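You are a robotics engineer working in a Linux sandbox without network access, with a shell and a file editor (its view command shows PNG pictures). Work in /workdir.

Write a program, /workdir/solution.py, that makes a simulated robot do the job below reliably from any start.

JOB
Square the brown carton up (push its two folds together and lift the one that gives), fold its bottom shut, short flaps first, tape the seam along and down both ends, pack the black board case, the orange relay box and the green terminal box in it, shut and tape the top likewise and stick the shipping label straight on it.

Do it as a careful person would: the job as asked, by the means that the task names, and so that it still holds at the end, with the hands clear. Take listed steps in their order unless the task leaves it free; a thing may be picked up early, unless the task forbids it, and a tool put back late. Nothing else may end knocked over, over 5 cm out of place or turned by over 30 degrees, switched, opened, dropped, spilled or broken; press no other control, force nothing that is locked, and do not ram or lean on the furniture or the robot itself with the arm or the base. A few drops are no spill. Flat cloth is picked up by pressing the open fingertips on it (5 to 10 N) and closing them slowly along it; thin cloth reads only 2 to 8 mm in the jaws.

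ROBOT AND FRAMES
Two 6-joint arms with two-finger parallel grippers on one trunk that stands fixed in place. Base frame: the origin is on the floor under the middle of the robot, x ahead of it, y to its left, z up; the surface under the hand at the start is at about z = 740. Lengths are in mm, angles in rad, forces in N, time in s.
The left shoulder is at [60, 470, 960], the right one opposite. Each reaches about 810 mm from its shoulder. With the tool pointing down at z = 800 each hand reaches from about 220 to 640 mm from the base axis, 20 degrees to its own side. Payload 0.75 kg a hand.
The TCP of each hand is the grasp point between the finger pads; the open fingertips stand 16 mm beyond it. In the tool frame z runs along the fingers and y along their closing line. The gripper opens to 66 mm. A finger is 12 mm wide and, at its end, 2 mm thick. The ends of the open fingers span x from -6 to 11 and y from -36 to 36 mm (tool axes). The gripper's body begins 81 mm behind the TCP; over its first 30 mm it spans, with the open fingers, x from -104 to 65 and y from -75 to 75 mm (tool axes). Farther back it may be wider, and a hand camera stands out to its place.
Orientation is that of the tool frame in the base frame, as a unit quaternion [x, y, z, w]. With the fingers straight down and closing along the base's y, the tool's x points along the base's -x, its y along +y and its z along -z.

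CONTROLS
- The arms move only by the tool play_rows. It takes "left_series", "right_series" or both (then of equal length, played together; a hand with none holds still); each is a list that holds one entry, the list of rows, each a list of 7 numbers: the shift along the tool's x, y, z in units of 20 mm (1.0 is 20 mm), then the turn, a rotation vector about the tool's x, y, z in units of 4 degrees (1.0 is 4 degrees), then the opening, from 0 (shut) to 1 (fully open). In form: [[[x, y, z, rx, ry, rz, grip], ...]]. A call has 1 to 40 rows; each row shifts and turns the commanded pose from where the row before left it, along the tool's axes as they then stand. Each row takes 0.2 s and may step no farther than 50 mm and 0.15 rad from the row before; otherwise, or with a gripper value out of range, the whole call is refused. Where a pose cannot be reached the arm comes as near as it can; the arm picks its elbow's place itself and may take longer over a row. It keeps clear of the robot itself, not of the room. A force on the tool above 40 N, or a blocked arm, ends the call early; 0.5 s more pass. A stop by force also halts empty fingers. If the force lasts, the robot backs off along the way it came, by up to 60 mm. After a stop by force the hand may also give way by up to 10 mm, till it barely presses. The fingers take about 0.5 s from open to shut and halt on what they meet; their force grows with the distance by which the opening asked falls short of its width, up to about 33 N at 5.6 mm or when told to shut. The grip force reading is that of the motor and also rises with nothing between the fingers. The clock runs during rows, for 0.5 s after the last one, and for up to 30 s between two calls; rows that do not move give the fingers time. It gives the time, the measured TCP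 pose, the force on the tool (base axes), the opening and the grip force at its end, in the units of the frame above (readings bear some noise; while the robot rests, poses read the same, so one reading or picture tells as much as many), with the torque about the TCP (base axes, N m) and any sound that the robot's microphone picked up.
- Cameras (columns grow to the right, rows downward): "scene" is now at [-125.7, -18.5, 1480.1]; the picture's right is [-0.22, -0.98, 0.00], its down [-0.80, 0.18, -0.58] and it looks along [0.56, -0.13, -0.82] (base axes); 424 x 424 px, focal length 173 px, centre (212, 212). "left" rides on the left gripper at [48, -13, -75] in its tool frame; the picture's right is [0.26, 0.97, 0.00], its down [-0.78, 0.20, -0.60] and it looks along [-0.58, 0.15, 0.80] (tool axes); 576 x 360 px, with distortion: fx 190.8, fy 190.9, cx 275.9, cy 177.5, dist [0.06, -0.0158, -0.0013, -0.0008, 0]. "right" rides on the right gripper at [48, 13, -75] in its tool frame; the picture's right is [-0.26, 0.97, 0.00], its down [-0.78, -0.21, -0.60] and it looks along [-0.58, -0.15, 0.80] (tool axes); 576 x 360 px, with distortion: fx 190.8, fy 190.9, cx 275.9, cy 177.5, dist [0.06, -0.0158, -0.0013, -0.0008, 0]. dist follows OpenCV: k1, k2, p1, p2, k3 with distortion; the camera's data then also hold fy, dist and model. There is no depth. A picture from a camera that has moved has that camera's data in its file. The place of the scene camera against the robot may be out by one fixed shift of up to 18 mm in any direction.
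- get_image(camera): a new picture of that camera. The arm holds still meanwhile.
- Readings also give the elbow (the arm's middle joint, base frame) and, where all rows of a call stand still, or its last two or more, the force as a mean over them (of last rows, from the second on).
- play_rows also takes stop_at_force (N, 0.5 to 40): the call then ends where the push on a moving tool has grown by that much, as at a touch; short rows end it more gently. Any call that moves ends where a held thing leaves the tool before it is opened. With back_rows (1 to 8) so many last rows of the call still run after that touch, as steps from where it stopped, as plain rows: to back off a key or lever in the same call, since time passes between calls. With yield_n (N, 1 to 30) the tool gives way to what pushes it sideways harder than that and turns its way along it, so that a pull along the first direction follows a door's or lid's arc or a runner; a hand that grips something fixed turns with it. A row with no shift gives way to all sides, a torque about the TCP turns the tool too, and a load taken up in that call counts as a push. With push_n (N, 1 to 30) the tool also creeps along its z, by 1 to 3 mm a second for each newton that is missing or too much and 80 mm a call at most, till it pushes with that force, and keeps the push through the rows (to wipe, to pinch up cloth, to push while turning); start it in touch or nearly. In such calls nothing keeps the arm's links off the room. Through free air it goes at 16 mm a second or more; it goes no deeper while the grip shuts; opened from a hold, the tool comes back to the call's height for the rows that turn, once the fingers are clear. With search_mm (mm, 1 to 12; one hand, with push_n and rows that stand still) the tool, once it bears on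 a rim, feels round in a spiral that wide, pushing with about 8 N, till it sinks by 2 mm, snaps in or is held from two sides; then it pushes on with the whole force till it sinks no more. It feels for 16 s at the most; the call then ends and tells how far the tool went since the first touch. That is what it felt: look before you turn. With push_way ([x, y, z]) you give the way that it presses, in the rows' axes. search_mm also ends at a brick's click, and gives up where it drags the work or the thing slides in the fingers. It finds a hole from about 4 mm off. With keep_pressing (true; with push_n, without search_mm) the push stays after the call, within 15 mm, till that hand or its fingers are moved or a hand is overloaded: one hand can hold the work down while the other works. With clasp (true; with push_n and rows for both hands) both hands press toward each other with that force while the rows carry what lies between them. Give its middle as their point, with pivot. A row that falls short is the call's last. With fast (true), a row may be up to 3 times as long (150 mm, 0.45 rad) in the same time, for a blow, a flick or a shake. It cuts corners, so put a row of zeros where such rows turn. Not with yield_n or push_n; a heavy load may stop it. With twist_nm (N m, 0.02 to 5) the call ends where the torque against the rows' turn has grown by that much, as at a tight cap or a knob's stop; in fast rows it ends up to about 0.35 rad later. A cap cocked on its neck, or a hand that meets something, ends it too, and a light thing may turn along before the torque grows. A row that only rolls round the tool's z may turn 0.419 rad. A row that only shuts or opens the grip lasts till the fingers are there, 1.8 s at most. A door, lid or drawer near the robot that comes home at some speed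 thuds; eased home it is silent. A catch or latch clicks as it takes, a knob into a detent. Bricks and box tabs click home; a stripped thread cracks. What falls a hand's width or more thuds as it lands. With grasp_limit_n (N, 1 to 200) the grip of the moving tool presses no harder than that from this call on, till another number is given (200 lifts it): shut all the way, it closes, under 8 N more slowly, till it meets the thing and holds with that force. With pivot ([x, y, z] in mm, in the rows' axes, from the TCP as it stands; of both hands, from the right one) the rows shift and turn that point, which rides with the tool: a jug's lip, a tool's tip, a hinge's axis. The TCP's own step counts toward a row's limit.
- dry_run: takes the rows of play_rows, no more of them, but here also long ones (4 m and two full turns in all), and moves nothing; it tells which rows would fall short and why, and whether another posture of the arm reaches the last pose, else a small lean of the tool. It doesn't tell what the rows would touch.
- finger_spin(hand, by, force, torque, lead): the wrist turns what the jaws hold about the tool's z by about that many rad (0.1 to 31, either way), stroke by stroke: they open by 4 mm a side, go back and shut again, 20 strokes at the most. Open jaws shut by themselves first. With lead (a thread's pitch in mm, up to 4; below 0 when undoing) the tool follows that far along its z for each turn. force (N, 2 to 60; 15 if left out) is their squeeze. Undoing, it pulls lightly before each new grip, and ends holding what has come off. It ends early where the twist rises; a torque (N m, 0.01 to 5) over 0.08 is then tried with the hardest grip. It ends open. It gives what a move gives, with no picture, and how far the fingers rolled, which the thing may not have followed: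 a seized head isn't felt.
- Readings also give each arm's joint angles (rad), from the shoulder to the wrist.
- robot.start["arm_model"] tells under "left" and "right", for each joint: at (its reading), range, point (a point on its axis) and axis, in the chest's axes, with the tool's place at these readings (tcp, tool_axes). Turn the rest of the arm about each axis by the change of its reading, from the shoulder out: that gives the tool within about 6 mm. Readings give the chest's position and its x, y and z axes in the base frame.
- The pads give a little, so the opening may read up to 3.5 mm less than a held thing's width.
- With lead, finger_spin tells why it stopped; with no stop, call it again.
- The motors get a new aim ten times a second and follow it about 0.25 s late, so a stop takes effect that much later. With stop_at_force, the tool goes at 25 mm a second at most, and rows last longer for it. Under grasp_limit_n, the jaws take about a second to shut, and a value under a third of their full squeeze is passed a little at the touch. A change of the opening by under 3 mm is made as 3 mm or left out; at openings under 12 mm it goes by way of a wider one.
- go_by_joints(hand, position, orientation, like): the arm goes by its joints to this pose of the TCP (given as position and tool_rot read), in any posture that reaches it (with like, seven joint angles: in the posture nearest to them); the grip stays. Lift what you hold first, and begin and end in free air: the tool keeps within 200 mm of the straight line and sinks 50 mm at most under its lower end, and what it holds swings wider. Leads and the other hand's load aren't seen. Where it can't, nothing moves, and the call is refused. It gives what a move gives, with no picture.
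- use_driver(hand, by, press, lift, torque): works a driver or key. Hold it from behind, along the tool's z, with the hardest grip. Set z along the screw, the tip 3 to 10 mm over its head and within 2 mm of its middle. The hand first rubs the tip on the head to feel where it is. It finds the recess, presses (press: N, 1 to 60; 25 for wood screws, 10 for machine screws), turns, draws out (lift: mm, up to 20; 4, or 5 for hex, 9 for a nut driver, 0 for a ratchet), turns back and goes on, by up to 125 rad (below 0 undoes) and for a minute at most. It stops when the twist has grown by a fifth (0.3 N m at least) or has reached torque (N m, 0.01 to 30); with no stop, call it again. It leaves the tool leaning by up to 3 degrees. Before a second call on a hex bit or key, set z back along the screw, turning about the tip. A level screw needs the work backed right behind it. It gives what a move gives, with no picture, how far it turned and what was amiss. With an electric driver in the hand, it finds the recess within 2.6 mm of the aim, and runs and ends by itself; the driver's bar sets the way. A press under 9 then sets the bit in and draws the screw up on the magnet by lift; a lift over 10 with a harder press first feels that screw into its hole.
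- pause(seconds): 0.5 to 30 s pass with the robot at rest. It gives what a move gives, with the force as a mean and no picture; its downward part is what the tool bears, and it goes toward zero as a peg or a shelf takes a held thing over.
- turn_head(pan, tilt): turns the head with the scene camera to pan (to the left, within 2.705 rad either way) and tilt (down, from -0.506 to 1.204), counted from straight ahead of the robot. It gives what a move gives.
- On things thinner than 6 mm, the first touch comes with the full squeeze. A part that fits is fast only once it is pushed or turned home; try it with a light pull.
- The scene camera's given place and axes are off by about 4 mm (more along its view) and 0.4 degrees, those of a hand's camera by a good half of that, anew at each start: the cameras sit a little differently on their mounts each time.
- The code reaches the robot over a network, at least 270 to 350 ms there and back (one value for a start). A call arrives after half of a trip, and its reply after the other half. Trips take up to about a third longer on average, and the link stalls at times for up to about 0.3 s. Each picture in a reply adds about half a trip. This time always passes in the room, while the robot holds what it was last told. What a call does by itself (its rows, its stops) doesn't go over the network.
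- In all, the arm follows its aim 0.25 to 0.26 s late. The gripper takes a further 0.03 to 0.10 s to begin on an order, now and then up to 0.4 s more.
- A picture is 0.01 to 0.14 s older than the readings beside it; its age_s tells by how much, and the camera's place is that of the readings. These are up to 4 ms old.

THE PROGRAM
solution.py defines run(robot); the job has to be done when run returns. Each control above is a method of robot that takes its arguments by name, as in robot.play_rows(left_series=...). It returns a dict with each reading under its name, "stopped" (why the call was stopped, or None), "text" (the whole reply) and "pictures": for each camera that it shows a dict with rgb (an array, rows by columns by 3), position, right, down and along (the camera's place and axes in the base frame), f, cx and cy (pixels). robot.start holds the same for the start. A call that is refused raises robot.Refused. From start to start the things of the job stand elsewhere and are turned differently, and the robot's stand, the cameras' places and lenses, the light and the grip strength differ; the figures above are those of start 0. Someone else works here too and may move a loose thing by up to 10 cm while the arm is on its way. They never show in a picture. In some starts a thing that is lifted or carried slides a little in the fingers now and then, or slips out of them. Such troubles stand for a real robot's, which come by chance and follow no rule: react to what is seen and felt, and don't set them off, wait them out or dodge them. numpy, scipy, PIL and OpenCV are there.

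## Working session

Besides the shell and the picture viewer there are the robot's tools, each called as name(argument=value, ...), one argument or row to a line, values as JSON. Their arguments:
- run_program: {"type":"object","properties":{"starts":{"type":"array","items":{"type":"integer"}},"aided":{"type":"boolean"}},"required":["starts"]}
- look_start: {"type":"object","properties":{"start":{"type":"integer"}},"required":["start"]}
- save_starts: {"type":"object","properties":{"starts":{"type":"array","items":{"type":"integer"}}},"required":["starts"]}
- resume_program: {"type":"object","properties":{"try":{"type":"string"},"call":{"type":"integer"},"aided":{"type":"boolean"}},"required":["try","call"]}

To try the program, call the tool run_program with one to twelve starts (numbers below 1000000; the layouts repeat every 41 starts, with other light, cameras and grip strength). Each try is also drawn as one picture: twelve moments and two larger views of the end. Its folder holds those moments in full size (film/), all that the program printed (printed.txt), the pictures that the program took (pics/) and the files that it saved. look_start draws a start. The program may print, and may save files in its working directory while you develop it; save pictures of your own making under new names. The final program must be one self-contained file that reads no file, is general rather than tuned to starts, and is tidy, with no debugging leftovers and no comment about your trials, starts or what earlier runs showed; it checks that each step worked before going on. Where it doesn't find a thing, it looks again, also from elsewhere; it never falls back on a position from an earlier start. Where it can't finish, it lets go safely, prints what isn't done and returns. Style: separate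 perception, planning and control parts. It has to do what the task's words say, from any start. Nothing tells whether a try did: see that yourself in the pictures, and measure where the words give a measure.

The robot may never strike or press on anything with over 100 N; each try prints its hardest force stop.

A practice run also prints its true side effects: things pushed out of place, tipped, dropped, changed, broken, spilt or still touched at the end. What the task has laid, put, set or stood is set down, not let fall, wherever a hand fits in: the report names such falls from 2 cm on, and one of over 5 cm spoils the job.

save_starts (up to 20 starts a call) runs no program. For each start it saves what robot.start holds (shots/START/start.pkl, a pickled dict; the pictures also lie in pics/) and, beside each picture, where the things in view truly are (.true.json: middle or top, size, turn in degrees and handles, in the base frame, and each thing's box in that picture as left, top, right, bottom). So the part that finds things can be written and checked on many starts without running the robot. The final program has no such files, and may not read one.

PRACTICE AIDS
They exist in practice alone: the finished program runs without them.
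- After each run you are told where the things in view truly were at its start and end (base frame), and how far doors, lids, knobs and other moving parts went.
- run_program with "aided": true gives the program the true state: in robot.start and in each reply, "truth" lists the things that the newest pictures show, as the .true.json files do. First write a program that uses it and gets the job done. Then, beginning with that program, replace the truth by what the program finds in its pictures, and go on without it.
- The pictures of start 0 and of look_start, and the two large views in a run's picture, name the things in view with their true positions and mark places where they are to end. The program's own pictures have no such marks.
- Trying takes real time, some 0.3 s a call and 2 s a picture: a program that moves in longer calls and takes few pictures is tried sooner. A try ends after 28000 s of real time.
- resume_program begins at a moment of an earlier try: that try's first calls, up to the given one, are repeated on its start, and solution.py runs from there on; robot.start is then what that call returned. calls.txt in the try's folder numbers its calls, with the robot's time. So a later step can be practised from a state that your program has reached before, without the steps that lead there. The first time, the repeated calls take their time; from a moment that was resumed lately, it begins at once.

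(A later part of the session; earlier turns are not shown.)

```bash
cd /workdir && cat src/plan.py src/layout.py
```

```text
# ---------------------------------------------------------------- planning: room for the arms
FURNITURE = [block((200, -1500, 600), (1100, 600, BENCH)), block((-200, -640, 770), (180, 640, 835))]      # bench, robot's stand
PARK = vec(-0.1, -0.55, 1.5, 0, 1.5, 0)        # a posture that leaves the bench in the scene camera's view
JOINT_PACE = vec(16, 16, 14, 9, 9, 8)          # rows per rad
WRISTS = vec(0, 0, 0, 0, 1, 0), vec(0, 0, 0, np.pi, -1, np.pi)     # bent the usual way, and the other way


class Trouble(Exception):
    """Something did not work."""


def choose(options, merit, enough):
    """The first option whose merit is enough, else the one with the most; and that merit.

    The merit may yield several terms, of which the least counts."""
    best, most = None, -np.inf
    for option in options:
        terms, least = merit(option), np.inf
        for term in terms if isinstance(terms, types.GeneratorType) else [terms]:
            least = min(least, term)
            if least <= most:
                break
        else:
            best, most = option, least
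        if most >= enough:
            break
    return best, most


def distances(points, blocks):
    """How far each point is from each block; below zero inside it."""
    R, p, half = (np.array(part) for part in zip(*((pose.R, pose.p, half) for pose, half in blocks)))
    beyond = np.abs((points[None] - p[:, None]) @ R) - half[:, None]
    return np.linalg.norm(np.maximum(beyond, 0), axis=2) + np.minimum(beyond.max(2), 0)


def clearances(hand, q, skin, blocks):
    """How far each block is from the forearm and from the skin, which are points in the tool frame."""
    elbow, wrist, tool = arm_chain(hand, q)
    points = np.vstack([tool @ skin, np.linspace(elbow, wrist, 7)])
    return (distances(points, blocks) - np.r_[np.zeros(len(skin)), np.full(7, 38.0)]).min(1)


def between(a, b, mm, degrees):
    """Poses from just after a up to b, no farther apart than that."""
    count = int(np.max(vec(*a.gap(b)) / (mm, degrees))) + 1
    return [a.toward(b, k / count) for k in range(1, count + 1)]


def posture(hand, pose, wrist=WRISTS[0]):
    """The joint angles for a pose with the wrist bent that way, or None."""
    q = solve_arm(hand, pose, wrist)
    if q is not None:
        if q[4] * wrist[4] < 0:
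            q[3:] = q[3] + np.pi, -q[4], q[5] + np.pi
        q[[3, 5]] = wrap(q[[3, 5]], 2 * np.pi)
    return q


def ease(q):
    """How far (rad) a posture is from the joints' ends, from a straight wrist and from meeting the robot's body."""
    if q is None:
        return -1.0
    wrist = _ry(q[1]) @ vec(ELBOW_OFFSET + FOREARM * np.sin(q[2]), 0, UPPER_ARM + FOREARM * np.cos(q[2]))
    return min(joint_room(q), abs(q[4]) - 0.1, (np.hypot(wrist[0], max(0, wrist[2] - 60)) - 135) / 200)


def follow(hand, poses):
    """Joint angles along a list of poses, with the wrist bent the usual way if that will do; and their least ease."""
    fine = [pose for a, b in zip(poses, poses[1:]) for pose in between(a, b, 40, 8)]

    def path(wrist):
        qs = [posture(hand, poses[0], wrist)]
        for pose in fine:
            if ease(qs[-1]) > 0:
                qs.append(solve_arm(hand, pose, qs[-1]))
        return qs

    usual, other = ((qs, min(map(ease, qs))) for qs in map(path, WRISTS))
    return other if usual[1] < min(0.15, other[1] - 0.02) else usual


def hub(q):
    """A posture high above the bench, with the wrist bent a little the same way as in q."""
    return vec(-0.1, -0.4, 1.9, 0, 0.4 * np.sign(q[4]), 0)


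def find_route(hand, start, end, skin, blocks, margin=25.0):
    """Joint angles to go through from start to end, clear of the blocks; nearer only close to either end."""
    near = [(clearances(hand, q, skin, blocks) - 3, tool_pose(hand, q).p) for q in (start, end)]
    random = np.random.default_rng(1)

    def clear(a, b):
        for q in random.permutation(np.linspace(a, b, int(np.abs((b - a) * JOINT_PACE).max() * 1.5) + 2)):
            need = np.minimum(*(least + 0.1 * np.linalg.norm(tool_pose(hand, q).p - p) for least, p in near))
            if (clearances(hand, q, skin, blocks) < np.minimum(need, margin)).any():
                return False
        return True

    def nearby(q, spread):
        for _ in range(30):
            pose = tool_pose(hand, q + random.normal(size=6) * random.uniform(0, spread)).backed(random.uniform(0, 100))
            via = solve_arm(hand, pose.shifted(random.uniform(0, 200) * Z), q)
            if ease(via) > 0.15 and via[4] * end[4] > 0:
                return via
        return q

    def length(way):
        return np.linalg.norm(np.diff([start] + way, axis=0) * JOINT_PACE, axis=1).sum()

    if clear(start, end):
        return [end]
    ways = [[nearby(start + random.uniform() * (end - start), 0.3), end] for _ in range(80)]
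    ways += [[nearby(start, 0.2), nearby(end, 0.2), end] for _ in range(250)]
    ways += [[nearby(start, 0.1), hub(end), nearby(end, 0.1), end] for _ in range(60)]
    for way in sorted(ways, key=length):
        if all(clear(a, b) for a, b in zip([start] + way, way)):
            return way
    raise Trouble(f"there is no clear way for the {hand} arm")


def in_sight(hand, tool, points, opening=OPEN):
    """Which points a hand's camera sees past its own fingers."""
    camera = tool @ CAMERA[hand]
    c = camera.inv() @ points
    framed = (np.abs(c[:, 0]) < 1.2 * c[:, 2]) & (np.abs(c[:, 1]) < 0.8 * c[:, 2])
    return framed & ~rays_hit(finger_blocks(tool, opening), camera.p, points, 1)


def viewpoint(hand, start, points, eye, blocks):
    """A posture, clear of the blocks, whose camera shows the points from near that eye; None if there is none."""
    random, best = np.random.default_rng(3), (np.inf, None)
    for spread in np.linspace(0, 110, 1500):
        offset = random.normal(size=3) * spread
        sight = unit(points.mean(0) - eye - offset) + random.normal(size=3) * 0.25
        tool = Pose(eye + offset, axes(sight, x=random.normal(size=3))) @ CAMERA[hand].inv()
        q = posture(hand, tool)
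        cost = np.linalg.norm(offset) + 2 * np.abs((q - start) * JOINT_PACE).max() if ease(q) > 0.15 else np.inf
        if cost < best[0]:
            cost += 400 * (1 - in_sight(hand, tool, points).mean())
            if cost < best[0] and clearances(hand, q, hand_points(OPEN), blocks).min() > 30:
                best = (cost, q)
    return best[1]


def calibration_postures(hand, flat, blocks, count=8):
    """A tour of postures from which the flat carton tells most about the joints' zeros and the camera's mount."""
    base = resting(*flat.place) @ Pose(WIDTH / 2 * X)
    rim = base @ np.vstack([lattice((-185, 185, 7), (-124, 124, 2), (8, 8, 1)), lattice((-185, 185, 2), (-80, 80, 4), (8, 8, 1))])
    across = np.array([base.R[:, 1]] * 14 + [base.R[:, 0]] * 8)
    random, options = np.random.default_rng(2), []

    def information(q, seen):
        def pixels(x, points):
            camera = tool_pose(hand, q + x[:6] * ZERO_SPREAD) @ CAMERA[hand] @ small_pose(x[6:] * MOUNT_SPREAD)
            c = camera.inv() @ points[seen]
            return 190 * c[:, :2] / c[:, 2:]

        at = pixels(np.zeros(12), rim)
        normal = pixels(np.zeros(12), rim + across) - at
        normal /= np.linalg.norm(normal, axis=1)[:, None]
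        slopes = np.array([((pixels(1e-3 * e, rim) - at) * normal).sum(1) for e in np.eye(12)]) / 1e-3
        return slopes @ slopes.T

    for _ in range(8000):
        eye = base.p + random.uniform((-220, -300, 170), (150, 420, 380))
        sight = base.p + random.normal(size=3) * vec(50, 50, 0) - eye
        tool = Pose(eye, axes(sight, x=random.normal(size=3))) @ CAMERA[hand].inv()
        q = posture(hand, tool)
        if len(options) < 150 and ease(q) > 0.25 and abs(q[3]) < 2 and abs(q[5]) < 2.5:
            seen = in_sight(hand, tool, rim)
            if seen.sum() >= 13 and clearances(hand, q, hand_points(OPEN), blocks).min() > 50:
                options.append((q, information(q, seen)))
    if len(options) < count:
        raise Trouble(f"the {hand} hand cannot look at the carton")
    known, chosen, tour = np.eye(12), [], [PARK]
    for _ in range(count):
        q, gain = options.pop(int(np.argmax([np.linalg.slogdet(known + gain)[1] for _, gain in options])))
        known, chosen = known + gain, chosen + [q]
    while chosen:
        tour.append(chosen.pop(int(np.argmin([np.abs((q - tour[-1]) * JOINT_PACE).max() for q in chosen]))))
    return tour[1:]


def waypoints(way, pose=None, opening=None, push=None):
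    """A hand's part of a stage, spelt out as (pose, opening, push); what a waypoint leaves out stays as it was."""
    spelt = []
    for point in [] if way is None else way if isinstance(way, list) else [way]:
        for item in point if isinstance(point, tuple) else (point,):
            if isinstance(item, Pose):
                pose = item
            elif np.ndim(item):
                push = item
            else:
                opening = float(np.clip(item, 0, OPEN))
        spelt.append((pose, opening, push))
    return spelt


def course(plan, hand):
    """The poses that a plan takes a hand through, each with its opening."""
    spelt = [(None, OPEN, None)]
    for stage in plan:
        spelt += waypoints(stage.get(hand), *spelt[-1])
    return [(pose, opening) for pose, opening, _ in spelt if pose is not None]


def follow_plan(hand, plan):
    return follow(hand, [pose for pose, _ in course(plan, hand)])


def ease_of(plan):
    return min(follow_plan(hand, plan)[1] for hand in HANDS if course(plan, hand))


def sweep(plan, load=np.zeros((0, 3))):
    """The points that the hands pass in a plan, with a load in the right one."""
    cloud = []
    for hand in HANDS:
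        way = course(plan, hand)
        for (a, _), (b, opening) in zip(way[:1] + way, way):
            skin = np.vstack([hand_points(opening)] + [load] * (hand == "right"))
            cloud += [pose @ skin for pose in between(a, b, 30, 12)]
    return np.vstack(cloud)
# ---------------------------------------------------------------- planning: where things go
# Places (x, y, turn) at which both arms work best; the nearest one that this bench has room for is taken.
FLAT_SPOT, WORK_SPOT, PACK_SPOT = vec(405, -130, -68), vec(385, -160, -65), vec(385, -255, -110)
SHARED_SPOT, GUN_SPOT = vec(335, -35, 155), vec(460, -600, 0)
TURNING_SHIFT = vec(0, -50, 0)
ROOM_FOR_BOXES = 420                           # the bench that is wanted left of the flat carton's place
GUN_POINTS = GUN_GRIP.inv() @ points_on(GUN.hull)


def around(place, xs, ys, turns, best=np.zeros(3)):
    """Places on a lattice of steps from this one, those nearest to the best step first."""
    steps = lattice(xs, ys, turns)
    return place + steps[np.argsort(np.linalg.norm((steps - best) * vec(1, 1, 2), axis=1), kind="stable")]


def low(*clouds):
    """Those points that are low enough to meet a thing on the bench."""
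    cloud = np.vstack(clouds)
    return cloud[cloud[:, 2] < BENCH + 110]


def room_for(shape, pose, cloud):
    return distances(cloud, placed(pose, shape.hull)).min()


def squaring_sweep(flat, work):
    lying, standing = squared(flat), Carton(work, BOTTOM_UP, 88)
    body = lying.pose.inv() @ points_on(lying.blocks())
    return low(sweep(plan_squaring(flat)), points_on(flat.blocks()),
               *(pose @ body for pose in standing_poses(lying, standing, np.linspace(0, 1, 6), 0)))


def shifting_sweep(carton, start, end):
    return low(*(points_on(carton.but(place=place).blocks()) for place in np.linspace(start, end, 9)))


def turned_over(carton):
    return Carton(carton.place + TURNING_SHIFT, UPRIGHT, 90)


def turning_sweep(carton):
    goal = turned_over(carton)
    body = goal.pose.inv() @ points_on(goal.blocks())
    return low(sweep(plan_turning(carton, goal)), *(turning_pose(carton, goal, share, 0) @ body for share in np.linspace(0, 1, 13)))


def plan_folding(carton):
    """The folding of the first three flaps, all of which the left hand has to reach without letting go."""
    plan = plan_left_flap(carton)
    for planner in (plan_right_flap, plan_front_flap):
        plan += [dict(left=stage.get("left")) for stage in planner(carton, course(plan, "left")[-1][0])]
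    return plan


def plan_taping(carton, grip=GUN_GRIP):
    return (plan_taping_end(carton, grip, RIGHT) + plan_taping_seam(carton, grip, RIGHT) + plan_taping_seam(carton, grip, LEFT)
            + plan_taping_end(carton, grip, LEFT) + plan_gun_leaving(carton, grip))


def choose_gun_roll(gun, carton):
    """How far the hand has to lean to take the gun, so that its wrist lasts through the taping; and the arm's ease then."""
    return choose((6, 9, 12, 15), lambda roll: ease_of(plan_gun_grasp(gun, roll) + plan_gun_lifting(gun, carton)), 0.1)


def choose_label_turn(feeder, carton, blocks):
    """From how far to the left the hand had best take the label; and its room then."""
    def merit(turn):
        taking = plan_label_taking(feeder, turn)
        path, room = follow_plan("left", taking + plan_label_laying(label_goal(carton), turn))
        yield 200 * room
        if room > 0:
            yield min(clearances("left", path[0], hand_points(24), blocks).min(), distances(sweep(taking), blocks).min())

    return choose((0, 20, 35, -15), merit, 25)


def grasp_merit(hand, tool, blocks):
    """How well a hand can take or leave a box at this pose: above 0 it can."""
    path, room = follow(hand, [tool.shifted(65 * Z), tool])
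    if room < 0.08:
        return -1.0
    clear = min(clearances(hand, path[-1], hand_points(OPEN), blocks).min(), clearances(hand, path[-1], PALM_POINTS, FURNITURE).min())
    return min(100 * room, 2 * clear - 6, np.degrees(path[-1][2]) - 45, 25) + 15 * (-tool.R[2, 2] - 1) - 5 * (path[-1][4] < 0)


def good_picks(hand, box, pose, blocks):
    """The best few grips with which a hand can take a box at this pose, each as (merit, hand, grip)."""
    grips = [(box_grip(end, lean, camera, -share * box.size[0]), 12 * share)
             for end, lean, camera, share in itertools.product((1, -1), (15, 25, 35, 45), (1, -1), (0, 0.15, 0.3))]
    picks = [(grasp_merit(hand, pose @ grip, blocks) - cost, hand, grip) for grip, cost in grips]
    return sorted((pick for pick in picks if pick[0] > 0), key=lambda pick: -pick[0])[:7]


def choose_packing_grip(box, pose, blocks):
    return choose((packing_grip(box, end) for end in (1, -1)), lambda grip: grasp_merit("right", pose @ grip, blocks), 15)


class Layout:
    """Where the carton is squared, worked on and packed on this bench, where the gun rests, and the room that all this takes."""

    def __init__(self, world):
        self.world = world
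        self.fixed = placed(world.places[FEEDER], FEEDER.hull) + [world.map.leaflet]
        narrow = np.clip(ROOM_FOR_BOXES + FLAT_SPOT[1] - world.map.left, 0, 60)
        self.work, _ = choose(around(WORK_SPOT, (-40, 30, 8), (-30, 0, 4), (0, 0, 1), -narrow / 3 * Y), self.work_merits, 15)
        self.flat, _ = choose(around(FLAT_SPOT, (-45, 45, 7), (-80, 20, 6), (-8, 8, 5), -narrow * Y), self.flat_merits, 15)
        self.pack, _ = choose(around(PACK_SPOT, (-20, 50, 8), (0, 0, 1), (0, 0, 1)), self.pack_merits, 15)
        upright = Carton(self.work, UPRIGHT, 90)
        self.taken = low(squaring_sweep(Carton(self.flat), self.work), turning_sweep(Carton(self.work, BOTTOM_UP, 90, SHUT_FLAPS)),
                         shifting_sweep(upright, self.work, self.pack))

    def footing(self, carton, overhang):
        """15 for a carton that overhangs the bench by that much, and more for less."""
        base = points_on(carton.blocks())
        return 15 + overhang + self.world.map.free(base[base[:, 2] < BENCH + 10]).min()

    def work_merits(self, place):
        bottom_up, shut = Carton(place, BOTTOM_UP, 90, SHUT_FLAPS), Carton(place, UPRIGHT, 90, SHUT_FLAPS)
        yield self.footing(shut, 35)
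        yield from (14 + 200 * ease_of(plan_folding(carton)) for carton in (bottom_up, shut))
        yield 200 * ease_of(plan_turning(bottom_up, turned_over(bottom_up)))
        yield distances(low(turning_sweep(bottom_up), sweep(plan_taping(shut), GUN_POINTS)), self.fixed).min()
        yield choose_label_turn(self.world.places[FEEDER], shut, shut.blocks())[1]

    def flat_merits(self, place):
        flat = Carton(place)
        yield self.footing(flat, 65)
        yield distances(points_on(flat.blocks()), self.fixed).min()
        yield 6 + 150 * ease_of(plan_standing(squared(flat), Carton(self.work, BOTTOM_UP, 88)))
        yield distances(squaring_sweep(flat, self.work), self.fixed).min()
        yield 150 * ease_of(plan_squaring(flat))

    def pack_merits(self, place):
        carton = Carton(place, UPRIGHT, 90)
        yield self.footing(carton, 25)
        yield distances(shifting_sweep(carton, self.work, place), self.fixed).min()

    def suits(self, flat):
        """Whether the flat carton can be squared where it lies."""
        return ((np.abs(flat.place - self.flat) < (45, 35, 12)).all()
                and min(self.flat_merits(flat.place)) > min(15, *self.flat_merits(self.flat)) - 7)

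    def choose_drag(self, flat):
        """The next stroke that brings the flat carton nearer to its place, as a plan; and the carton after it."""
        goal, spots = Carton(self.flat), lattice((-70, 220, 6), (-80, 80, 3), (7, 7, 1))
        shift, turn = LEVEL * (goal.pose.p - flat.pose.p), np.clip(wrap(goal.place[2] - flat.place[2]), -40, 40)
        boxes = self.world.blocks(Carton, GUN)

        def strokes(hand, end):
            for spot in spots:
                plan, ends = plan_dragging(hand, spot, flat.place, end), np.array([resting(*p) @ spot for p in (flat.place, end)])
                path, room = follow_plan(hand, plan)
                if room > 0.15 and min(q[2] for q in path) > 0.9 and self.world.map.free(ends).min() > 15:
                    cloud = sweep(plan)
                    if distances(cloud, self.fixed).min() > 8:
                        yield plan, ends, 150 * (distances(cloud, boxes).min() < 12)

        def merit(group):
            ends, cost = np.array([ends for _, ends, _ in group]), sum(cost for *_, cost in group)
            apart = (ends[0] - ends[-1])[:, 1].min()
            return apart - np.linalg.norm(ends[:, 0].mean(0) - flat.pose.p) - cost if len(group) == 1 or apart > 110 else -np.inf

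        least = min(distances(points_on(flat.blocks()), self.fixed).min() - 2, 5)
        for shifted, turned in ((1, 1), (1, 0.5), (0.5, 0.5), (1, 0), (0.5, 0), (0, 0.5)):
            end = place_of(resting(*flat.place).turned(rot(Z, turned * turn), flat.pose.p).shifted(shifted * shift))
            if (max(shifted * np.linalg.norm(shift) / 8, turned * abs(turn) / 2) > 1
                    and distances(shifting_sweep(flat, flat.place, end), self.fixed).min() > least):
                options = [list(strokes(hand, end)) for hand in HANDS]
                group, _ = choose(itertools.product(*options) if turned else zip(sum(options, [])), merit, np.inf)
                if group:
                    return together([plan for plan, *_ in group]), flat.but(place=end)
        raise Trouble("no hand can drag the flat carton")

    def choose_gun_rest(self, gun, cloud):
        """A place for the gun, out of a cloud of points, from which it can be worked: where it lies, if that will do."""
        carton, others = Carton(self.work, BOTTOM_UP, 90, SHUT_FLAPS), self.world.blocks(GUN) + self.fixed

        def merit(pose):
            hull = placed(pose, GUN.hull)
            room = min(distances(cloud, hull).min() + (3 if pose is gun else -3), self.world.map.free(points_on(hull)).min() + 15)
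            if room < 0 or pose is gun:
                return min(room, 200 * choose_gun_roll(pose, carton)[1])
            way = np.vstack([step @ points_on(GUN.hull) for step in between(gun, pose, 30, 10)])
            return min(room, 200 * choose_gun_roll(pose, carton)[1], distances(way, others).min() + 15)

        places = around(GUN_SPOT, (-40, 60, 6), (-60, 80, 8), (-10, 10, 3))
        return choose([gun] + [resting(*place) for place in places], merit, 15)[0]

    def choose_move(self, box, places, wanted):
        """A hand, a grip and a goal for moving a box to the first free one of the places that is wanted; None if there is none."""
        pose, blocks = self.world.places[box], self.world.blocks(box) + self.fixed
        picks = sorted(good_picks("left", box, pose, blocks) + good_picks("right", box, pose, blocks), key=lambda pick: -pick[0])
        if not picks:
            raise Trouble(f"no hand can take the {box.name}")

        def leaves_room(goal):
            """Whether the boxes next to the goal can still be taken."""
            hull = placed(goal, box.hull)
            return all(any(good_picks(hand, other, at, self.world.blocks(box, other) + hull) for hand in HANDS)
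                       for other, at in self.world.places.items()
                       if other in BOXES and other is not box and room_for(other, at, points_on(hull)) < 45)

        def options():
            for place in places:
                goal = resting(*place)
                points = goal @ points_on(box.hull)
                if (self.world.map.free(points).min() > -12 and distances(points, blocks).min() > 12
                        and wanted(goal) and leaves_room(goal)):
                    yield from ((merit, hand, grip, goal @ Pose(R=rot(Z, turn))) for merit, hand, grip in picks for turn in (0, 180))

        best, merit = choose(options(), lambda o: min(o[0], grasp_merit(o[1], o[3] @ o[2], blocks)), min(12, picks[0][0]))
        return best[1:] if merit > 0 else None

    def choose_handing(self, box):
        """A move that takes a box to where the right hand can take it for packing, and the left one can reach."""
        blocks = self.world.blocks(box) + self.fixed
        return self.choose_move(box, around(SHARED_SPOT, (-30, 90, 9), (-60, 60, 9), (-40, 40, 5)),
                                lambda goal: choose_packing_grip(box, goal, blocks)[1] > 10)

    def choose_parking(self, box, cloud):
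        """A move that takes a box out of a cloud of points, for good if it can; or else to where the left hand can take it on."""
        pose, whole = self.world.places[box], np.vstack([cloud, self.taken])
        places = lattice((280, 620, 18), (-470, 370, 43), (0, 150, 6))
        places = places[np.argsort(np.linalg.norm(places[:, :2] - pose.p[:2], axis=1), kind="stable")]
        return (self.choose_move(box, places, lambda goal: room_for(box, goal, whole) > 18)
                or self.choose_move(box, places, lambda goal: room_for(box, goal, cloud) > 18)
                or (None if good_picks("left", box, pose, self.world.blocks(box)) else self.choose_handing(box)))
```

```bash
cd /workdir && cat src/moves.py
```

```text
# ---------------------------------------------------------------- planning: the moves of each step
# A plan is a list of stages, each the arguments of one Rig.move. A first stage is reached through free air.
NO_PUSH = np.zeros(3)
LEVEL = vec(1, 1, 0)
GUN_WEIGHT = 5.5 * Z
SLOTS = dict(zip(BOXES, ((-66, -22), (66, 22), (0, 0))))     # where along the carton a box goes, and the hand's lean there


def leaning(toward, degrees):
    """The tool's z when the hand leans that far from upright, toward a side."""
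    return -np.cos(np.radians(degrees)) * Z - np.sin(np.radians(degrees)) * toward


def slanting(*leans):
    """The tool's z when the hand leans toward several sides at once, each a side and degrees."""
    return unit(-Z - sum(np.tan(np.radians(degrees)) * toward for toward, degrees in leans))


def fingertips(point, R, pressing=NO_PUSH):
    """The tool pose with the axes R whose fingertips, pressing that way, touch the point."""
    return Pose(point - R @ (vec(2, 0, 16) + vec(6, 2, 0) * np.tanh(4 * pressing @ R)), R)


def against(waypoints, down, share=1.0):
    """The pushes with which the other hand keeps the carton in place against those of the waypoints."""
    return [-share * LEVEL * push - down * Z for _, push in waypoints]


def plan_dragging(hand, spot, start, end):
    """A hand presses on a spot of the flat carton and draws it along."""
    first, last = (resting(*place) @ spot for place in (start, end))
    home = LEVEL * (SHOULDER[hand] - (first + last) / 2)
    R = axes(leaning(unit(home), np.interp(np.linalg.norm(home), (420, 620), (15, 42))), x=SENSE[hand] * np.cross(home, Z))
    way = [fingertips(resting(*place) @ spot, R, -Z) for place in np.linspace(start, end, 5)]
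    return [{hand: (way[0].shifted(70 * Z), 0)}, {hand: [way[0].shifted(14 * Z), way[0], -8 * Z], "pace": 8},
            {hand: way[1:], "pace": 10}, {hand: [NO_PUSH, way[-1].shifted(70 * Z)], "pace": 12}]


def together(plans):
    return [functools.reduce(dict.__or__, stages) for stages in zip(*plans)]


def squared(carton):
    """What squaring makes of a lying carton."""
    return carton.but(place=place_of(resting(*carton.place) @ Pose(np.interp(carton.angle, (15, 75), (40, 0)) * X)), angle=88)


def plan_squaring(carton, most=143):
    """Push the two folds together, lift the right one and fold it over to `most` degrees, so that it springs back to square."""
    base = resting(*carton.place)
    along, across = base.R[:, :2].T

    def stop(s, z, angle):
        return fingertips(base @ vec(s, 0, z), axes(leaning(-along, np.interp(angle, (40, 80), (25, 38))), x=-across))

    def fork(s, z):
        R = axes(leaning(along, 30), x=-across)
        return fingertips(base @ vec(s, 0, z), R).shifted(np.sign(R[2, 1]) * OPEN / 2 * R[:, 1])

    def fold(angle):
        return LENGTH / 2 + WIDTH * np.cos(np.radians(angle)), BOARD + WIDTH * np.sin(np.radians(angle))

    def stage(*angles, easing=None):
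        left, right = [], []
        for angle, ease in zip(angles, easing or [1] * len(angles)):
            (s, z), shift = fold(angle), np.ptp(np.interp((carton.angle, angle), (15, 75), (0, 40)))
            force = ease * np.interp(angle, (8, 15, 25, 35, 45, 60, 85, 95), (18, 16, 12, 8, 6, 5, 5, 4))
            down = np.interp(angle, (75, 85, 95, 105, 115, 120), (0, 3, 5, 3, 2, 1)) * (easing is None)
            left.append((stop(shift - np.interp(angle, (30, 85, 115, 145), (112, 115, 215, 275)),
                              np.interp(angle, (20, 60, 85, 115), (3, 5, 5, 135)), angle),
                         force * np.interp(angle, (75, 90), (1, 0)) * along))
            right.append((fork(s + shift, z), -force * base.R @ unit(vec(s + LENGTH / 2, 0, z)) - down * Z))
        return dict(left=None if easing else left, right=right, pace=10)

    s, z = fold(carton.angle)
    plan = [dict(left=(stop(-125, 70, carton.angle), 0), right=(fork(s + 20, z + 72), OPEN)),
            dict(left=stop(-122, 14, carton.angle), right=fork(s + 12, z + 12), pace=12),
            dict(left=stop(-120, 3, carton.angle), right=fork(s + 10, z + 0.5), pace=4, settle=True),
            dict(left=stop(-112, 3, carton.angle), right=fork(s, z + 0.5), pace=4), stage(carton.angle)]
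    for angles in ((8,), (15,), (25,), (35, 45, 60), (75, 85, 95, 105, 115), np.linspace(120, most, 4)):
        if max(angles) > carton.angle:
            plan.append(stage(*(angle for angle in angles if angle > carton.angle)))
    plan.append(stage(*np.linspace(most - 8, most - 56, 5), easing=(0.75, 0.5, 0.25, 0, 0)) | dict(pace=8))
    return plan + [dict(left=stop(-220, 200, 90), right=fork(190, 190), pace=15)]


def plan_pinching(carton, along, lean, camera):
    """The right hand takes the back flap by its faces, with its camera above (1) or below (-1)."""
    flap = carton.flap(BACK, carton.upper[BACK])
    z = flap.R @ vec(-np.sin(np.radians(lean)), -np.cos(np.radians(lean)), 0)
    tool = Pose(flap @ vec(along, FLAP - 17, 0) - 16 * z, axes(z, x=camera * flap.R[:, 1]))
    return [dict(right=(tool.shifted(30 * flap.R[:, 1]).backed(20), 30)), dict(right=tool, pace=8, settle=True),
            dict(right=0, rest=3, holds=BOARD)]


def standing_poses(carton, goal, shares, lift):
    """The carton's poses on its way from lying to standing on its open top flaps."""
    poses = [carton.pose.toward(goal.pose, share) for share in shares]
    for pose, tilt in zip(poses, np.radians(90 * np.array(shares))):
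        pose.p[2] = BENCH + lift + BOTTOM_UP * np.sin(tilt) + (WIDTH / 2 + BOARD) * np.cos(tilt)
    return poses


def plan_standing(carton, goal):
    pinching = plan_pinching(carton, 25, 52, 1)
    grip = carton.pose.inv() @ pinching[1]["right"]

    def stage(shares, lift, pace):
        return dict(right=[pose @ grip for pose in standing_poses(carton, goal, shares, lift)], pace=pace)

    return pinching + [stage([0], 20, 6), stage(np.linspace(0.1, 0.5, 5), 20, 12), stage(np.linspace(0.6, 1, 5), 20, 12),
                       stage([1], 3, 4) | dict(holds=BOARD)]


def plan_shifting(carton, tool, goal):
    """The right hand, at tool on the back flap, takes the standing carton to the goal."""
    end = goal.pose @ carton.pose.inv() @ tool
    lift = 15 * Z * (carton.stance == BOTTOM_UP)
    return [dict(right=[(tool.shifted(lift), NO_PUSH), end.shifted(lift), end], pace=8, turn=2, holds=BOARD)]


def on_flap(carton, side, fold, out, along, R, share=0.8, outside=1):
    """Fingertips on an upper flap, `out` from its crease, and the push that bends the crease that far."""
    flap = carton.flap(side, fold)
    pressing = outside * flap.R[:, 2]
    moment = share * (350 if side in (LEFT, RIGHT) else 520) * np.clip(outside * fold / 12, 0, 1)
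    return fingertips(flap @ vec(along, out, -outside * BOARD / 2), R, pressing), moment / out * pressing


def from_end(carton, side, lean):
    outward = -carton.wall(side).R[:, 2]
    return axes(leaning(outward, lean), x=outward)


SHORT_FOLDS = (((0, 62, 1), (12, 62, 1), (30, 62, 1)), ((45, 60, 0.8), (60, 58, 0.8)), ((80, 52, 0.7), (97, 49, 0.6)))


def plan_left_flap(carton):
    """While the right hand holds the back flap, the left one straddles it, folds the left flap in and takes the hold over."""
    carton = carton.but(place=place_of(carton.pose @ Pose((1.5 + WIDTH / 2 * np.cos(np.radians(carton.angle))) * X)), angle=90)

    def at(fold, out, share):
        return on_flap(carton, LEFT, fold, out, (WIDTH + BOARD) / 2, from_end(carton, LEFT, 48), share)

    ways = [[at(*fold) for fold in folds] for folds in SHORT_FOLDS]
    return ([dict(left=(at(-22, 62, 0)[0], 50))] + [dict(left=way, right=against(way, 4), pace=8) for way in ways]
            + [dict(left=0, rest=2, holds=BOARD), dict(right=(30, NO_PUSH), rest=1)])


def leaned_flap(carton, tool, fold):
    """Where a tool that pinches the upright back flap is when that has been folded so far."""
    return carton.flap(BACK, fold) @ carton.flap(BACK, 0).inv() @ tool


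def plan_right_flap(carton, holder):
    """The right hand folds the right flap in; the left one, at holder, leans the back flap over both short ones."""
    def at(fold, out, share):
        return on_flap(carton, RIGHT, fold, out, np.interp(fold, (20, 70), (-15, 10)), from_end(carton, RIGHT, 45), share)

    ways = [[at(*fold) for fold in folds] for folds in SHORT_FOLDS]
    return ([dict(right=(at(-22, 62, 0)[0], 0))] + [dict(right=way, left=against(way, 7), pace=8) for way in ways]
            + [dict(left=[(leaned_flap(carton, holder, fold), -7 * Z) for fold in (10, 20, 30, 38)], turn=3),
               dict(right=(ways[-1][-1][0].backed(90), NO_PUSH), pace=12)])


def plan_front_flap(carton, holder):
    """The right hand folds the front flap down and keeps it there; the left one lets go of the back flap."""
    outward, rightward = -carton.wall(FRONT).R[:, 2], carton.pose.R[:, 0]

    def at(fold, out, lean, share):
        z = slanting((outward, lean), (rightward, 40))
        return on_flap(carton, FRONT, fold, out, -35, axes(z, y=np.cross(z, rightward)), share)

    ready, released = at(-20, 62, 25, 0)[0], leaned_flap(carton, holder, -10)
    ways = [[at(*fold) for fold in folds] for folds in (((0, 62, 25, 1), (12, 62, 25, 1), (30, 62, 25, 1)),
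                                                        ((45, 60, 22, 0.8), (60, 58, 18, 0.8)), ((75, 55, 12, 0.8), (90, 52, 8, 0.8)))]
    return ([dict(right=(ready.shifted(min(carton.upper[FRONT], 0) * (0.2 * Z - 1.3 * outward)), 0)), dict(right=ready, pace=8)]
            + [dict(right=way, left=against(way, 7), pace=8) for way in ways]
            + [dict(right=-15 * Z, left=(released, NO_PUSH)), dict(left=30, rest=1), dict(left=released.backed(80), pace=12)])


def astride_seam(carton, fold):
    """The open left hand with one fingertip on the back flap; when that is down, the other is on the front flap."""
    flap, out = carton.flap(BACK, fold), np.interp(fold, (20, 45, 70, 90), (60, 55, 48, 42.6))
    R = from_end(carton, LEFT, 45)
    return (Pose(flap @ vec(-55, out, -BOARD / 2) - 34 * carton.pose.R[:, 1] - R @ vec(8, 0, 16), R),
            416 / out * np.clip((fold - 15) / 25, 0, 1) * flap.R[:, 2])


def plan_back_flap(carton):
    """The left hand folds the back flap down and holds both long flaps."""
    ready = astride_seam(carton, 5)[0]
    ways = [[astride_seam(carton, fold) for fold in folds] for folds in ((20, 35, 50), (65, 80, 90))]
    return ([dict(left=(ready.shifted(40 * Z), OPEN)), dict(left=ready, pace=10, settle=True)]
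            + [dict(left=way, right=against(way, 15, 0.5), pace=8) for way in ways] + [dict(left=-22 * Z, right=-5 * Z)])


def plan_holding(carton):
    """The left hand presses both long flaps down, which have been folded before."""
    tool = astride_seam(carton, 90)[0]
    return [dict(left=(tool.shifted(85 * Z), OPEN)), dict(left=(tool.shifted(25 * Z), -12 * Z), pace=6),
            dict(left=(tool, -22 * Z), pace=6)]


def plan_steadying(carton, across, force):
    """The shut left hand presses on the shut carton near a left corner."""
    R = axes(leaning(carton.pose.R @ rot(Z, -42 * (across > 0)) @ -X, 58 if across > 0 else 45), x=-Z)
    tool = fingertips(carton.top @ vec(-95, across, 0), R, -Z)
    return [dict(left=(tool.shifted(30 * Z), 0)), dict(left=tool, pace=6), dict(left=-force * Z)]


def gun_rolled(gun, roll, lift=0):
    """The gun rolled up on the edge of its side plate."""
    return gun.turned(rot(gun.R[:, 0], roll), gun @ vec(141, -62, 0)).shifted(lift * Z)


def plan_gun_grasp(gun, roll, grip=GUN_GRIP):
    tool = gun @ grip
    tool = tool.turned(rot(gun.R[:, 0], roll), tool.p).shifted(0.3 * max(roll - 6, 0) * Z)
    return [dict(right=(tool.backed(70), 42)), dict(right=tool.backed(8), pace=10, settle=True), dict(right=tool, pace=5),
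            dict(right=0, rest=3, holds=22)]


def plan_gun_sliding(gun, goal):
    grasp = plan_gun_grasp(gun, 0, GUN_GRIP @ Pose(R=rot(Z, 180)))
    end = goal @ gun.inv() @ grasp[2]["right"]
    return grasp + [dict(right=(end, 2 * Z), pace=8, turn=2, holds=22), dict(right=(42, NO_PUSH), rest=2),
                    dict(right=end.backed(70), pace=12)]


def gun_over(roller, way, pitch):
    """The gun on edge with its roller at that point, going that way; its nose points back (0), down (90) or ahead (180)."""
    nose = leaning(way, 90 - pitch)
    R = np.column_stack([nose, np.cross(np.cross(Z, way), nose), np.cross(Z, way)])
    return Pose(roller - R @ ROLLER, R)


def roller_at(carton, grip, s, z, pitch, push=(0, 0), lead=0):
    """The waypoint for the roller s along the seam, leftward, and z above it; lead makes up for the grip's give."""
    way = -carton.pose.R[:, 0]
    tool = gun_over(carton.top.p + s * way + z * Z, way, pitch) @ grip
    return tool.turned(rot(np.cross(Z, way), -lead), tool.p), GUN_WEIGHT + push[0] * way + push[1] * Z


def gun_carrying(gun, carton, grip):
    """The waypoints between the gun's place and the carton's right end; the gun stays on edge, where it pivots least."""
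    lifted = gun_rolled(gun, 60, 20) @ grip
    return [(lifted, GUN_WEIGHT), lifted.turned(rot(Z, -10), lifted.p).shifted(10 * Z),
            gun_over(vec(540, -600, BENCH + 100), rot(Z, 140) @ X, 25) @ grip, roller_at(carton, grip, -220, 10, 100)]


def plan_gun_lifting(gun, carton):
    return [dict(right=[(gun_rolled(gun, roll) @ GUN_GRIP, 3 * Z) for roll in (20, 30, 45, 60)], turn=4),
            dict(right=gun_carrying(gun, carton, GUN_GRIP) + [roller_at(carton, GUN_GRIP, -165, -8, 142)], holds=22)]


def plan_gun_return(carton, grip, gun):
    """From above the carton to just over the gun's place."""
    return [dict(right=[roller_at(carton, grip, -150, 70, 95)] + gun_carrying(gun, carton, grip)[::-1], holds=22)]


def plan_gun_laying(gun, grip, roll):
    tool = gun @ grip
    tool = tool.turned(rot(gun.R[:, 0], roll), tool.p).shifted(0.7 * roll * Z)
    return [dict(right=(gun_rolled(gun, 60, 20) @ grip, GUN_WEIGHT), pace=10), dict(right=(gun_rolled(gun, 60) @ grip, 3 * Z), pace=5),
            dict(right=[gun_rolled(gun, angle) @ grip for angle in (45, 30, 20)] + [(tool, NO_PUSH)], turn=4),
            dict(right=42, rest=2), dict(right=tool.backed(70), pace=12)]


def rolling(carton, grip, hold, *strokes, resist=True):
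    """Stages for strokes of the roller, while the left hand holds the carton down and, if it resists, against them."""
    ways = [[roller_at(carton, grip, *point) for point in stroke] for stroke in strokes]
    return [dict(right=way, left=against(way, hold, resist), pace=6, turn=3, holds=22) for way in ways]


def plan_taping_end(carton, grip, side):
    """Roll the tape down an end, then take the roller off: up onto the top at the right end, away over the blade at the left."""
    way, pitch, hold = (-1, 142, 22) if side == RIGHT else (1, 28, 18)
    depth = 62 if carton.stance == BOTTOM_UP else 52

    def pressed(z, down=3.4):
        return 124 * way, z, pitch, (-8 * way, -down), -2 * way

    leaving = ([[(-136, 7 - depth, 142), (-136, 5, 125), (-128, 24, 110), (-104, 22, 98)]] if side == RIGHT else
               [[(135, 4 - depth, 40)], [(190, 2 - depth, 70), (240, 12 - depth, 88)]])
    return ([dict(right=roller_at(carton, grip, 138 * way, -9, pitch), pace=8, turn=3, settle=True)]
            + rolling(carton, grip, hold, [(127 * way, -9, pitch), pressed(-11, 2.4)], [pressed(-17), pressed(-35)], [pressed(-depth)])
            + rolling(carton, grip, hold, *leaving))


def plan_taping_seam(carton, grip, side):
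    """Roll the tape along the right or the left half of the seam."""
    if side == RIGHT:
        return rolling(carton, grip, 22, [(-104, 22, 98)], [(-104, 13, 98, (0, -3), -1), (-104, 10, 98, (0, -11), -2)],
                       [(-90, 10, 104, (3, -11))], [(5, 10, 104, (3, -11))], resist=False)
    return rolling(carton, grip, 18, [(100, 10, 104, (3, -11))], [(102, 20, 100), (125, 20, 70), (136, 5, 40), (138, -9, 28)])


def plan_gun_leaving(carton, grip):
    return [dict(right=[roller_at(carton, grip, 200, 50, 80), roller_at(carton, grip, 100, 70, 85)], holds=22)]


def turning_pose(carton, goal, share, lift):
    """The carton on its way over: the axes that it has when upright."""
    tilt, flip = np.radians(180 * share), Pose(R=rot(X, 180))
    pose = (carton.pose @ flip).toward(goal.pose @ flip, min(1, 2.5 * share)) @ Pose(R=rot(X, 180 * share))
    pose.p[2] = BENCH + lift + (BOTTOM_UP if share < 0.5 else UPRIGHT) * abs(np.cos(tilt)) + (WIDTH / 2 + BOARD) * np.sin(tilt)
    return pose


def plan_turning(carton, goal):
    """Clasp the carton by its ends, lift it and turn it over."""
    def stage(shares, lift, push=10, gap=0, opening=OPEN, **manner):
        for hand in HANDS:
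            manner[hand] = []
            for share in shares:
                hold = turning_pose(carton, goal, share, lift) @ Pose(12 * Z, rot(X, 20 * (hand == "left")))
                inward, tilt = -SENSE[hand] * hold.R[:, 0], np.radians(14 * (2 * share - 1))
                R = axes(np.cos(tilt) * inward - np.sin(tilt) * hold.R[:, 2], x=-hold.R[:, 2])
                manner[hand].append((fingertips(hold.p - (LENGTH / 2 + BOARD + gap) * inward, R, inward), opening, push * inward))
        return manner

    return ([stage([0], 25, 0, 30), stage([0], 0, 0, 15, settle=True), stage([0], 0, 0, pace=6), stage([0], 0), stage([0], 15, pace=6)]
            + [stage(shares, 15, pace=10, turn=3) for shares in np.linspace(0.05, 1, 20).reshape(4, 5)]
            + [stage([1], 1, pace=4), stage([1], 1, 0), stage([1], 25, 0, 30, pace=8), stage([1], 90, 0, 40)])


def plan_splaying(carton):
    """While the right hand holds the back flap, the left one bends the front flap out, which makes room for packing."""
    inward = carton.wall(FRONT).R[:, 2]
    R = axes(slanting((inward, 5), (-carton.pose.R[:, 0], 46)), x=-inward)

    def way(*folds):
        return [on_flap(carton, FRONT, fold, 62, 45, R, share, -1) for fold, share in folds]

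    ready = way((0, 0))[0][0].shifted(18 * inward)
    ways = [way((0, 1), (-12, 1), (-24, 1)), way((-36, 1), (-48, 1)), way((-60, 1)), way((-50, 0.4), (-35, 0), (-15, 0))]
    return ([dict(left=(ready.shifted(40 * Z), 0)), dict(left=ready, pace=10)]
            + [dict(left=points, right=against(points, 6), pace=6) for points in ways]
            + [dict(left=ways[-1][-1][0].shifted(50 * Z), right=NO_PUSH)])


def box_grip(end, lean, camera, offset, height=10):
    """The tool's pose on a box: leaning toward an end, its camera on that side (1) or the other, offset away from that end."""
    return fingertips(vec(-end * offset, 0, height), axes(leaning(end * X, lean), x=camera * end * X))


def packing_grip(box, end):
    return box_grip(end, 22, 1, box.size[0] / 2 - 16, 12)


def plan_picking(hand, box, pose, grip):
    tool = pose @ grip
    return [{hand: (tool.shifted(65 * Z), OPEN)}, {hand: tool.shifted(28 * Z), "pace": 10, "settle": True}, {hand: tool, "pace": 6},
            {hand: 0, "rest": 2, "holds": box.size[1]}, {hand: (tool.shifted(50 * Z), 1.5 * Z), "pace": 10, "holds": box.size[1]}]


def plan_placing(hand, box, pose, grip):
    tool = pose @ grip
    return [{hand: tool.shifted(50 * Z)}, {hand: tool.shifted(12 * Z), "pace": 10, "settle": True, "holds": box.size[1]},
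            {hand: tool, "pace": 4}, {hand: (OPEN, NO_PUSH), "rest": 2}, {hand: tool.shifted(65 * Z)}]


def in_carton(carton, box, grip, x, lean, lift):
    """The pose of a box that lies across the carton, x along it and rolled by lean, with the fingers near the front wall."""
    pose = Pose((0, box.size[0] / 2 - 63, 0), rot(Z, 90 * np.sign(grip.R[0, 0])))
    pose = pose.turned(rot(Y, -lean), pose @ grip @ vec(2, 0, 16))
    lowest = points_on(placed(pose, box.hull))[:, 2].min()
    return carton.pose @ pose.shifted(vec(x, 0, lift - lowest + SUNK + BOARD / 2 - HEIGHT / 2))


def plan_packing(carton, box, grip):
    (x, lean), width = SLOTS[box], box.size[1]
    above, inside, *down = (in_carton(carton, box, grip, share * x, tilt * lean, lift) @ grip
                            for share, tilt, lift in ((0, 0, 190), (0, 0, 45), (0.5, 0.8, 25), (1, 1, 10), (1, 1, 2)))
    return [dict(right=(above, 1.5 * Z)), dict(right=inside, pace=10, holds=width), dict(right=down[:2], pace=6, turn=3),
            dict(right=down[2], pace=4), dict(right=(width + 12, NO_PUSH), rest=3), dict(right=down[2].backed(28), pace=6),
            dict(right=[inside, above], pace=12)]


def label_grip(pitch, turn):
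    """The tool's pose on the label's end, fingers above and below; the hand comes from turn degrees to the left."""
    R = rot(Y, pitch) @ rot(Z, -turn) @ axes(X, x=Y)
    return fingertips(vec(14 - LABEL.size[0] / 2, 0, 0), R)


def plan_label_taking(feeder, turn):
    label = feeder @ LABEL_ON_FEEDER
    tool, out = label @ label_grip(15, turn), -label.R[:, 0]
    return [dict(left=(tool.backed(45), 24)), dict(left=tool.backed(20), pace=8, settle=True), dict(left=tool, pace=6),
            dict(left=0, rest=3), dict(left=tool.shifted(40 * out + 12 * Z), pace=5),
            dict(left=[tool.shifted(70 * out + 55 * Z), tool.shifted(70 * out + 110 * Z)], pace=8)]


def label_goal(carton):
    return carton.top @ Pose(30 * Y)


def over_label(label, s, z, opening, force=0):
    """The right hand's fingertips z above the laid label and s along it."""
    return fingertips(label @ vec(s, 0, z), axes(leaning(label.R[:, 0], 35), x=label.R[:, 0])), opening, -force * Z


def plan_label_laying(label, turn):
    """The left hand lays the label from its drooping end on; the right one holds it while the left one slips out."""
    def held(s, z, pitch):
        return (label @ label_grip(pitch, turn)).shifted(label.R @ vec(s, 0, z))

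    return ([dict(left=held(14, 75, 15), right=over_label(label, 105, 55, 50))]
            + [dict(left=held(*point), pace=5) for point in ((13, 48, 15), (7, 30, 18), (2, 15, 21), (0, 3, 23))]
            + [dict(right=[over_label(label, 40, 20, 50), over_label(label, 40, 0, 50), over_label(label, 40, 0, 50, 6)], pace=6),
               dict(right=[over_label(label, 40, 8, 50), over_label(label, 5, 12, 50), over_label(label, 5, 0, 50, 6)], pace=6),
               dict(left=(held(0, 9, 23), 12), rest=2), dict(left=held(0, 11, 23).shifted(-35 * label.R[:, 0]), pace=4),
               dict(left=held(-80, 60, 23)), dict(right=over_label(label, 5, 25, 50))])


def plan_label_pressing(label):
    """The right hand draws its fingertips over the whole label."""
    return [dict(right=[over_label(label, -52, 12, opening), over_label(label, -52, 0, opening, 6),
                        over_label(label, 52, 0, opening, 6), over_label(label, 52, 12, opening)], pace=8)
            for opening in (64, 36, 10)] + [dict(right=over_label(label, 80, 70, OPEN))]
```

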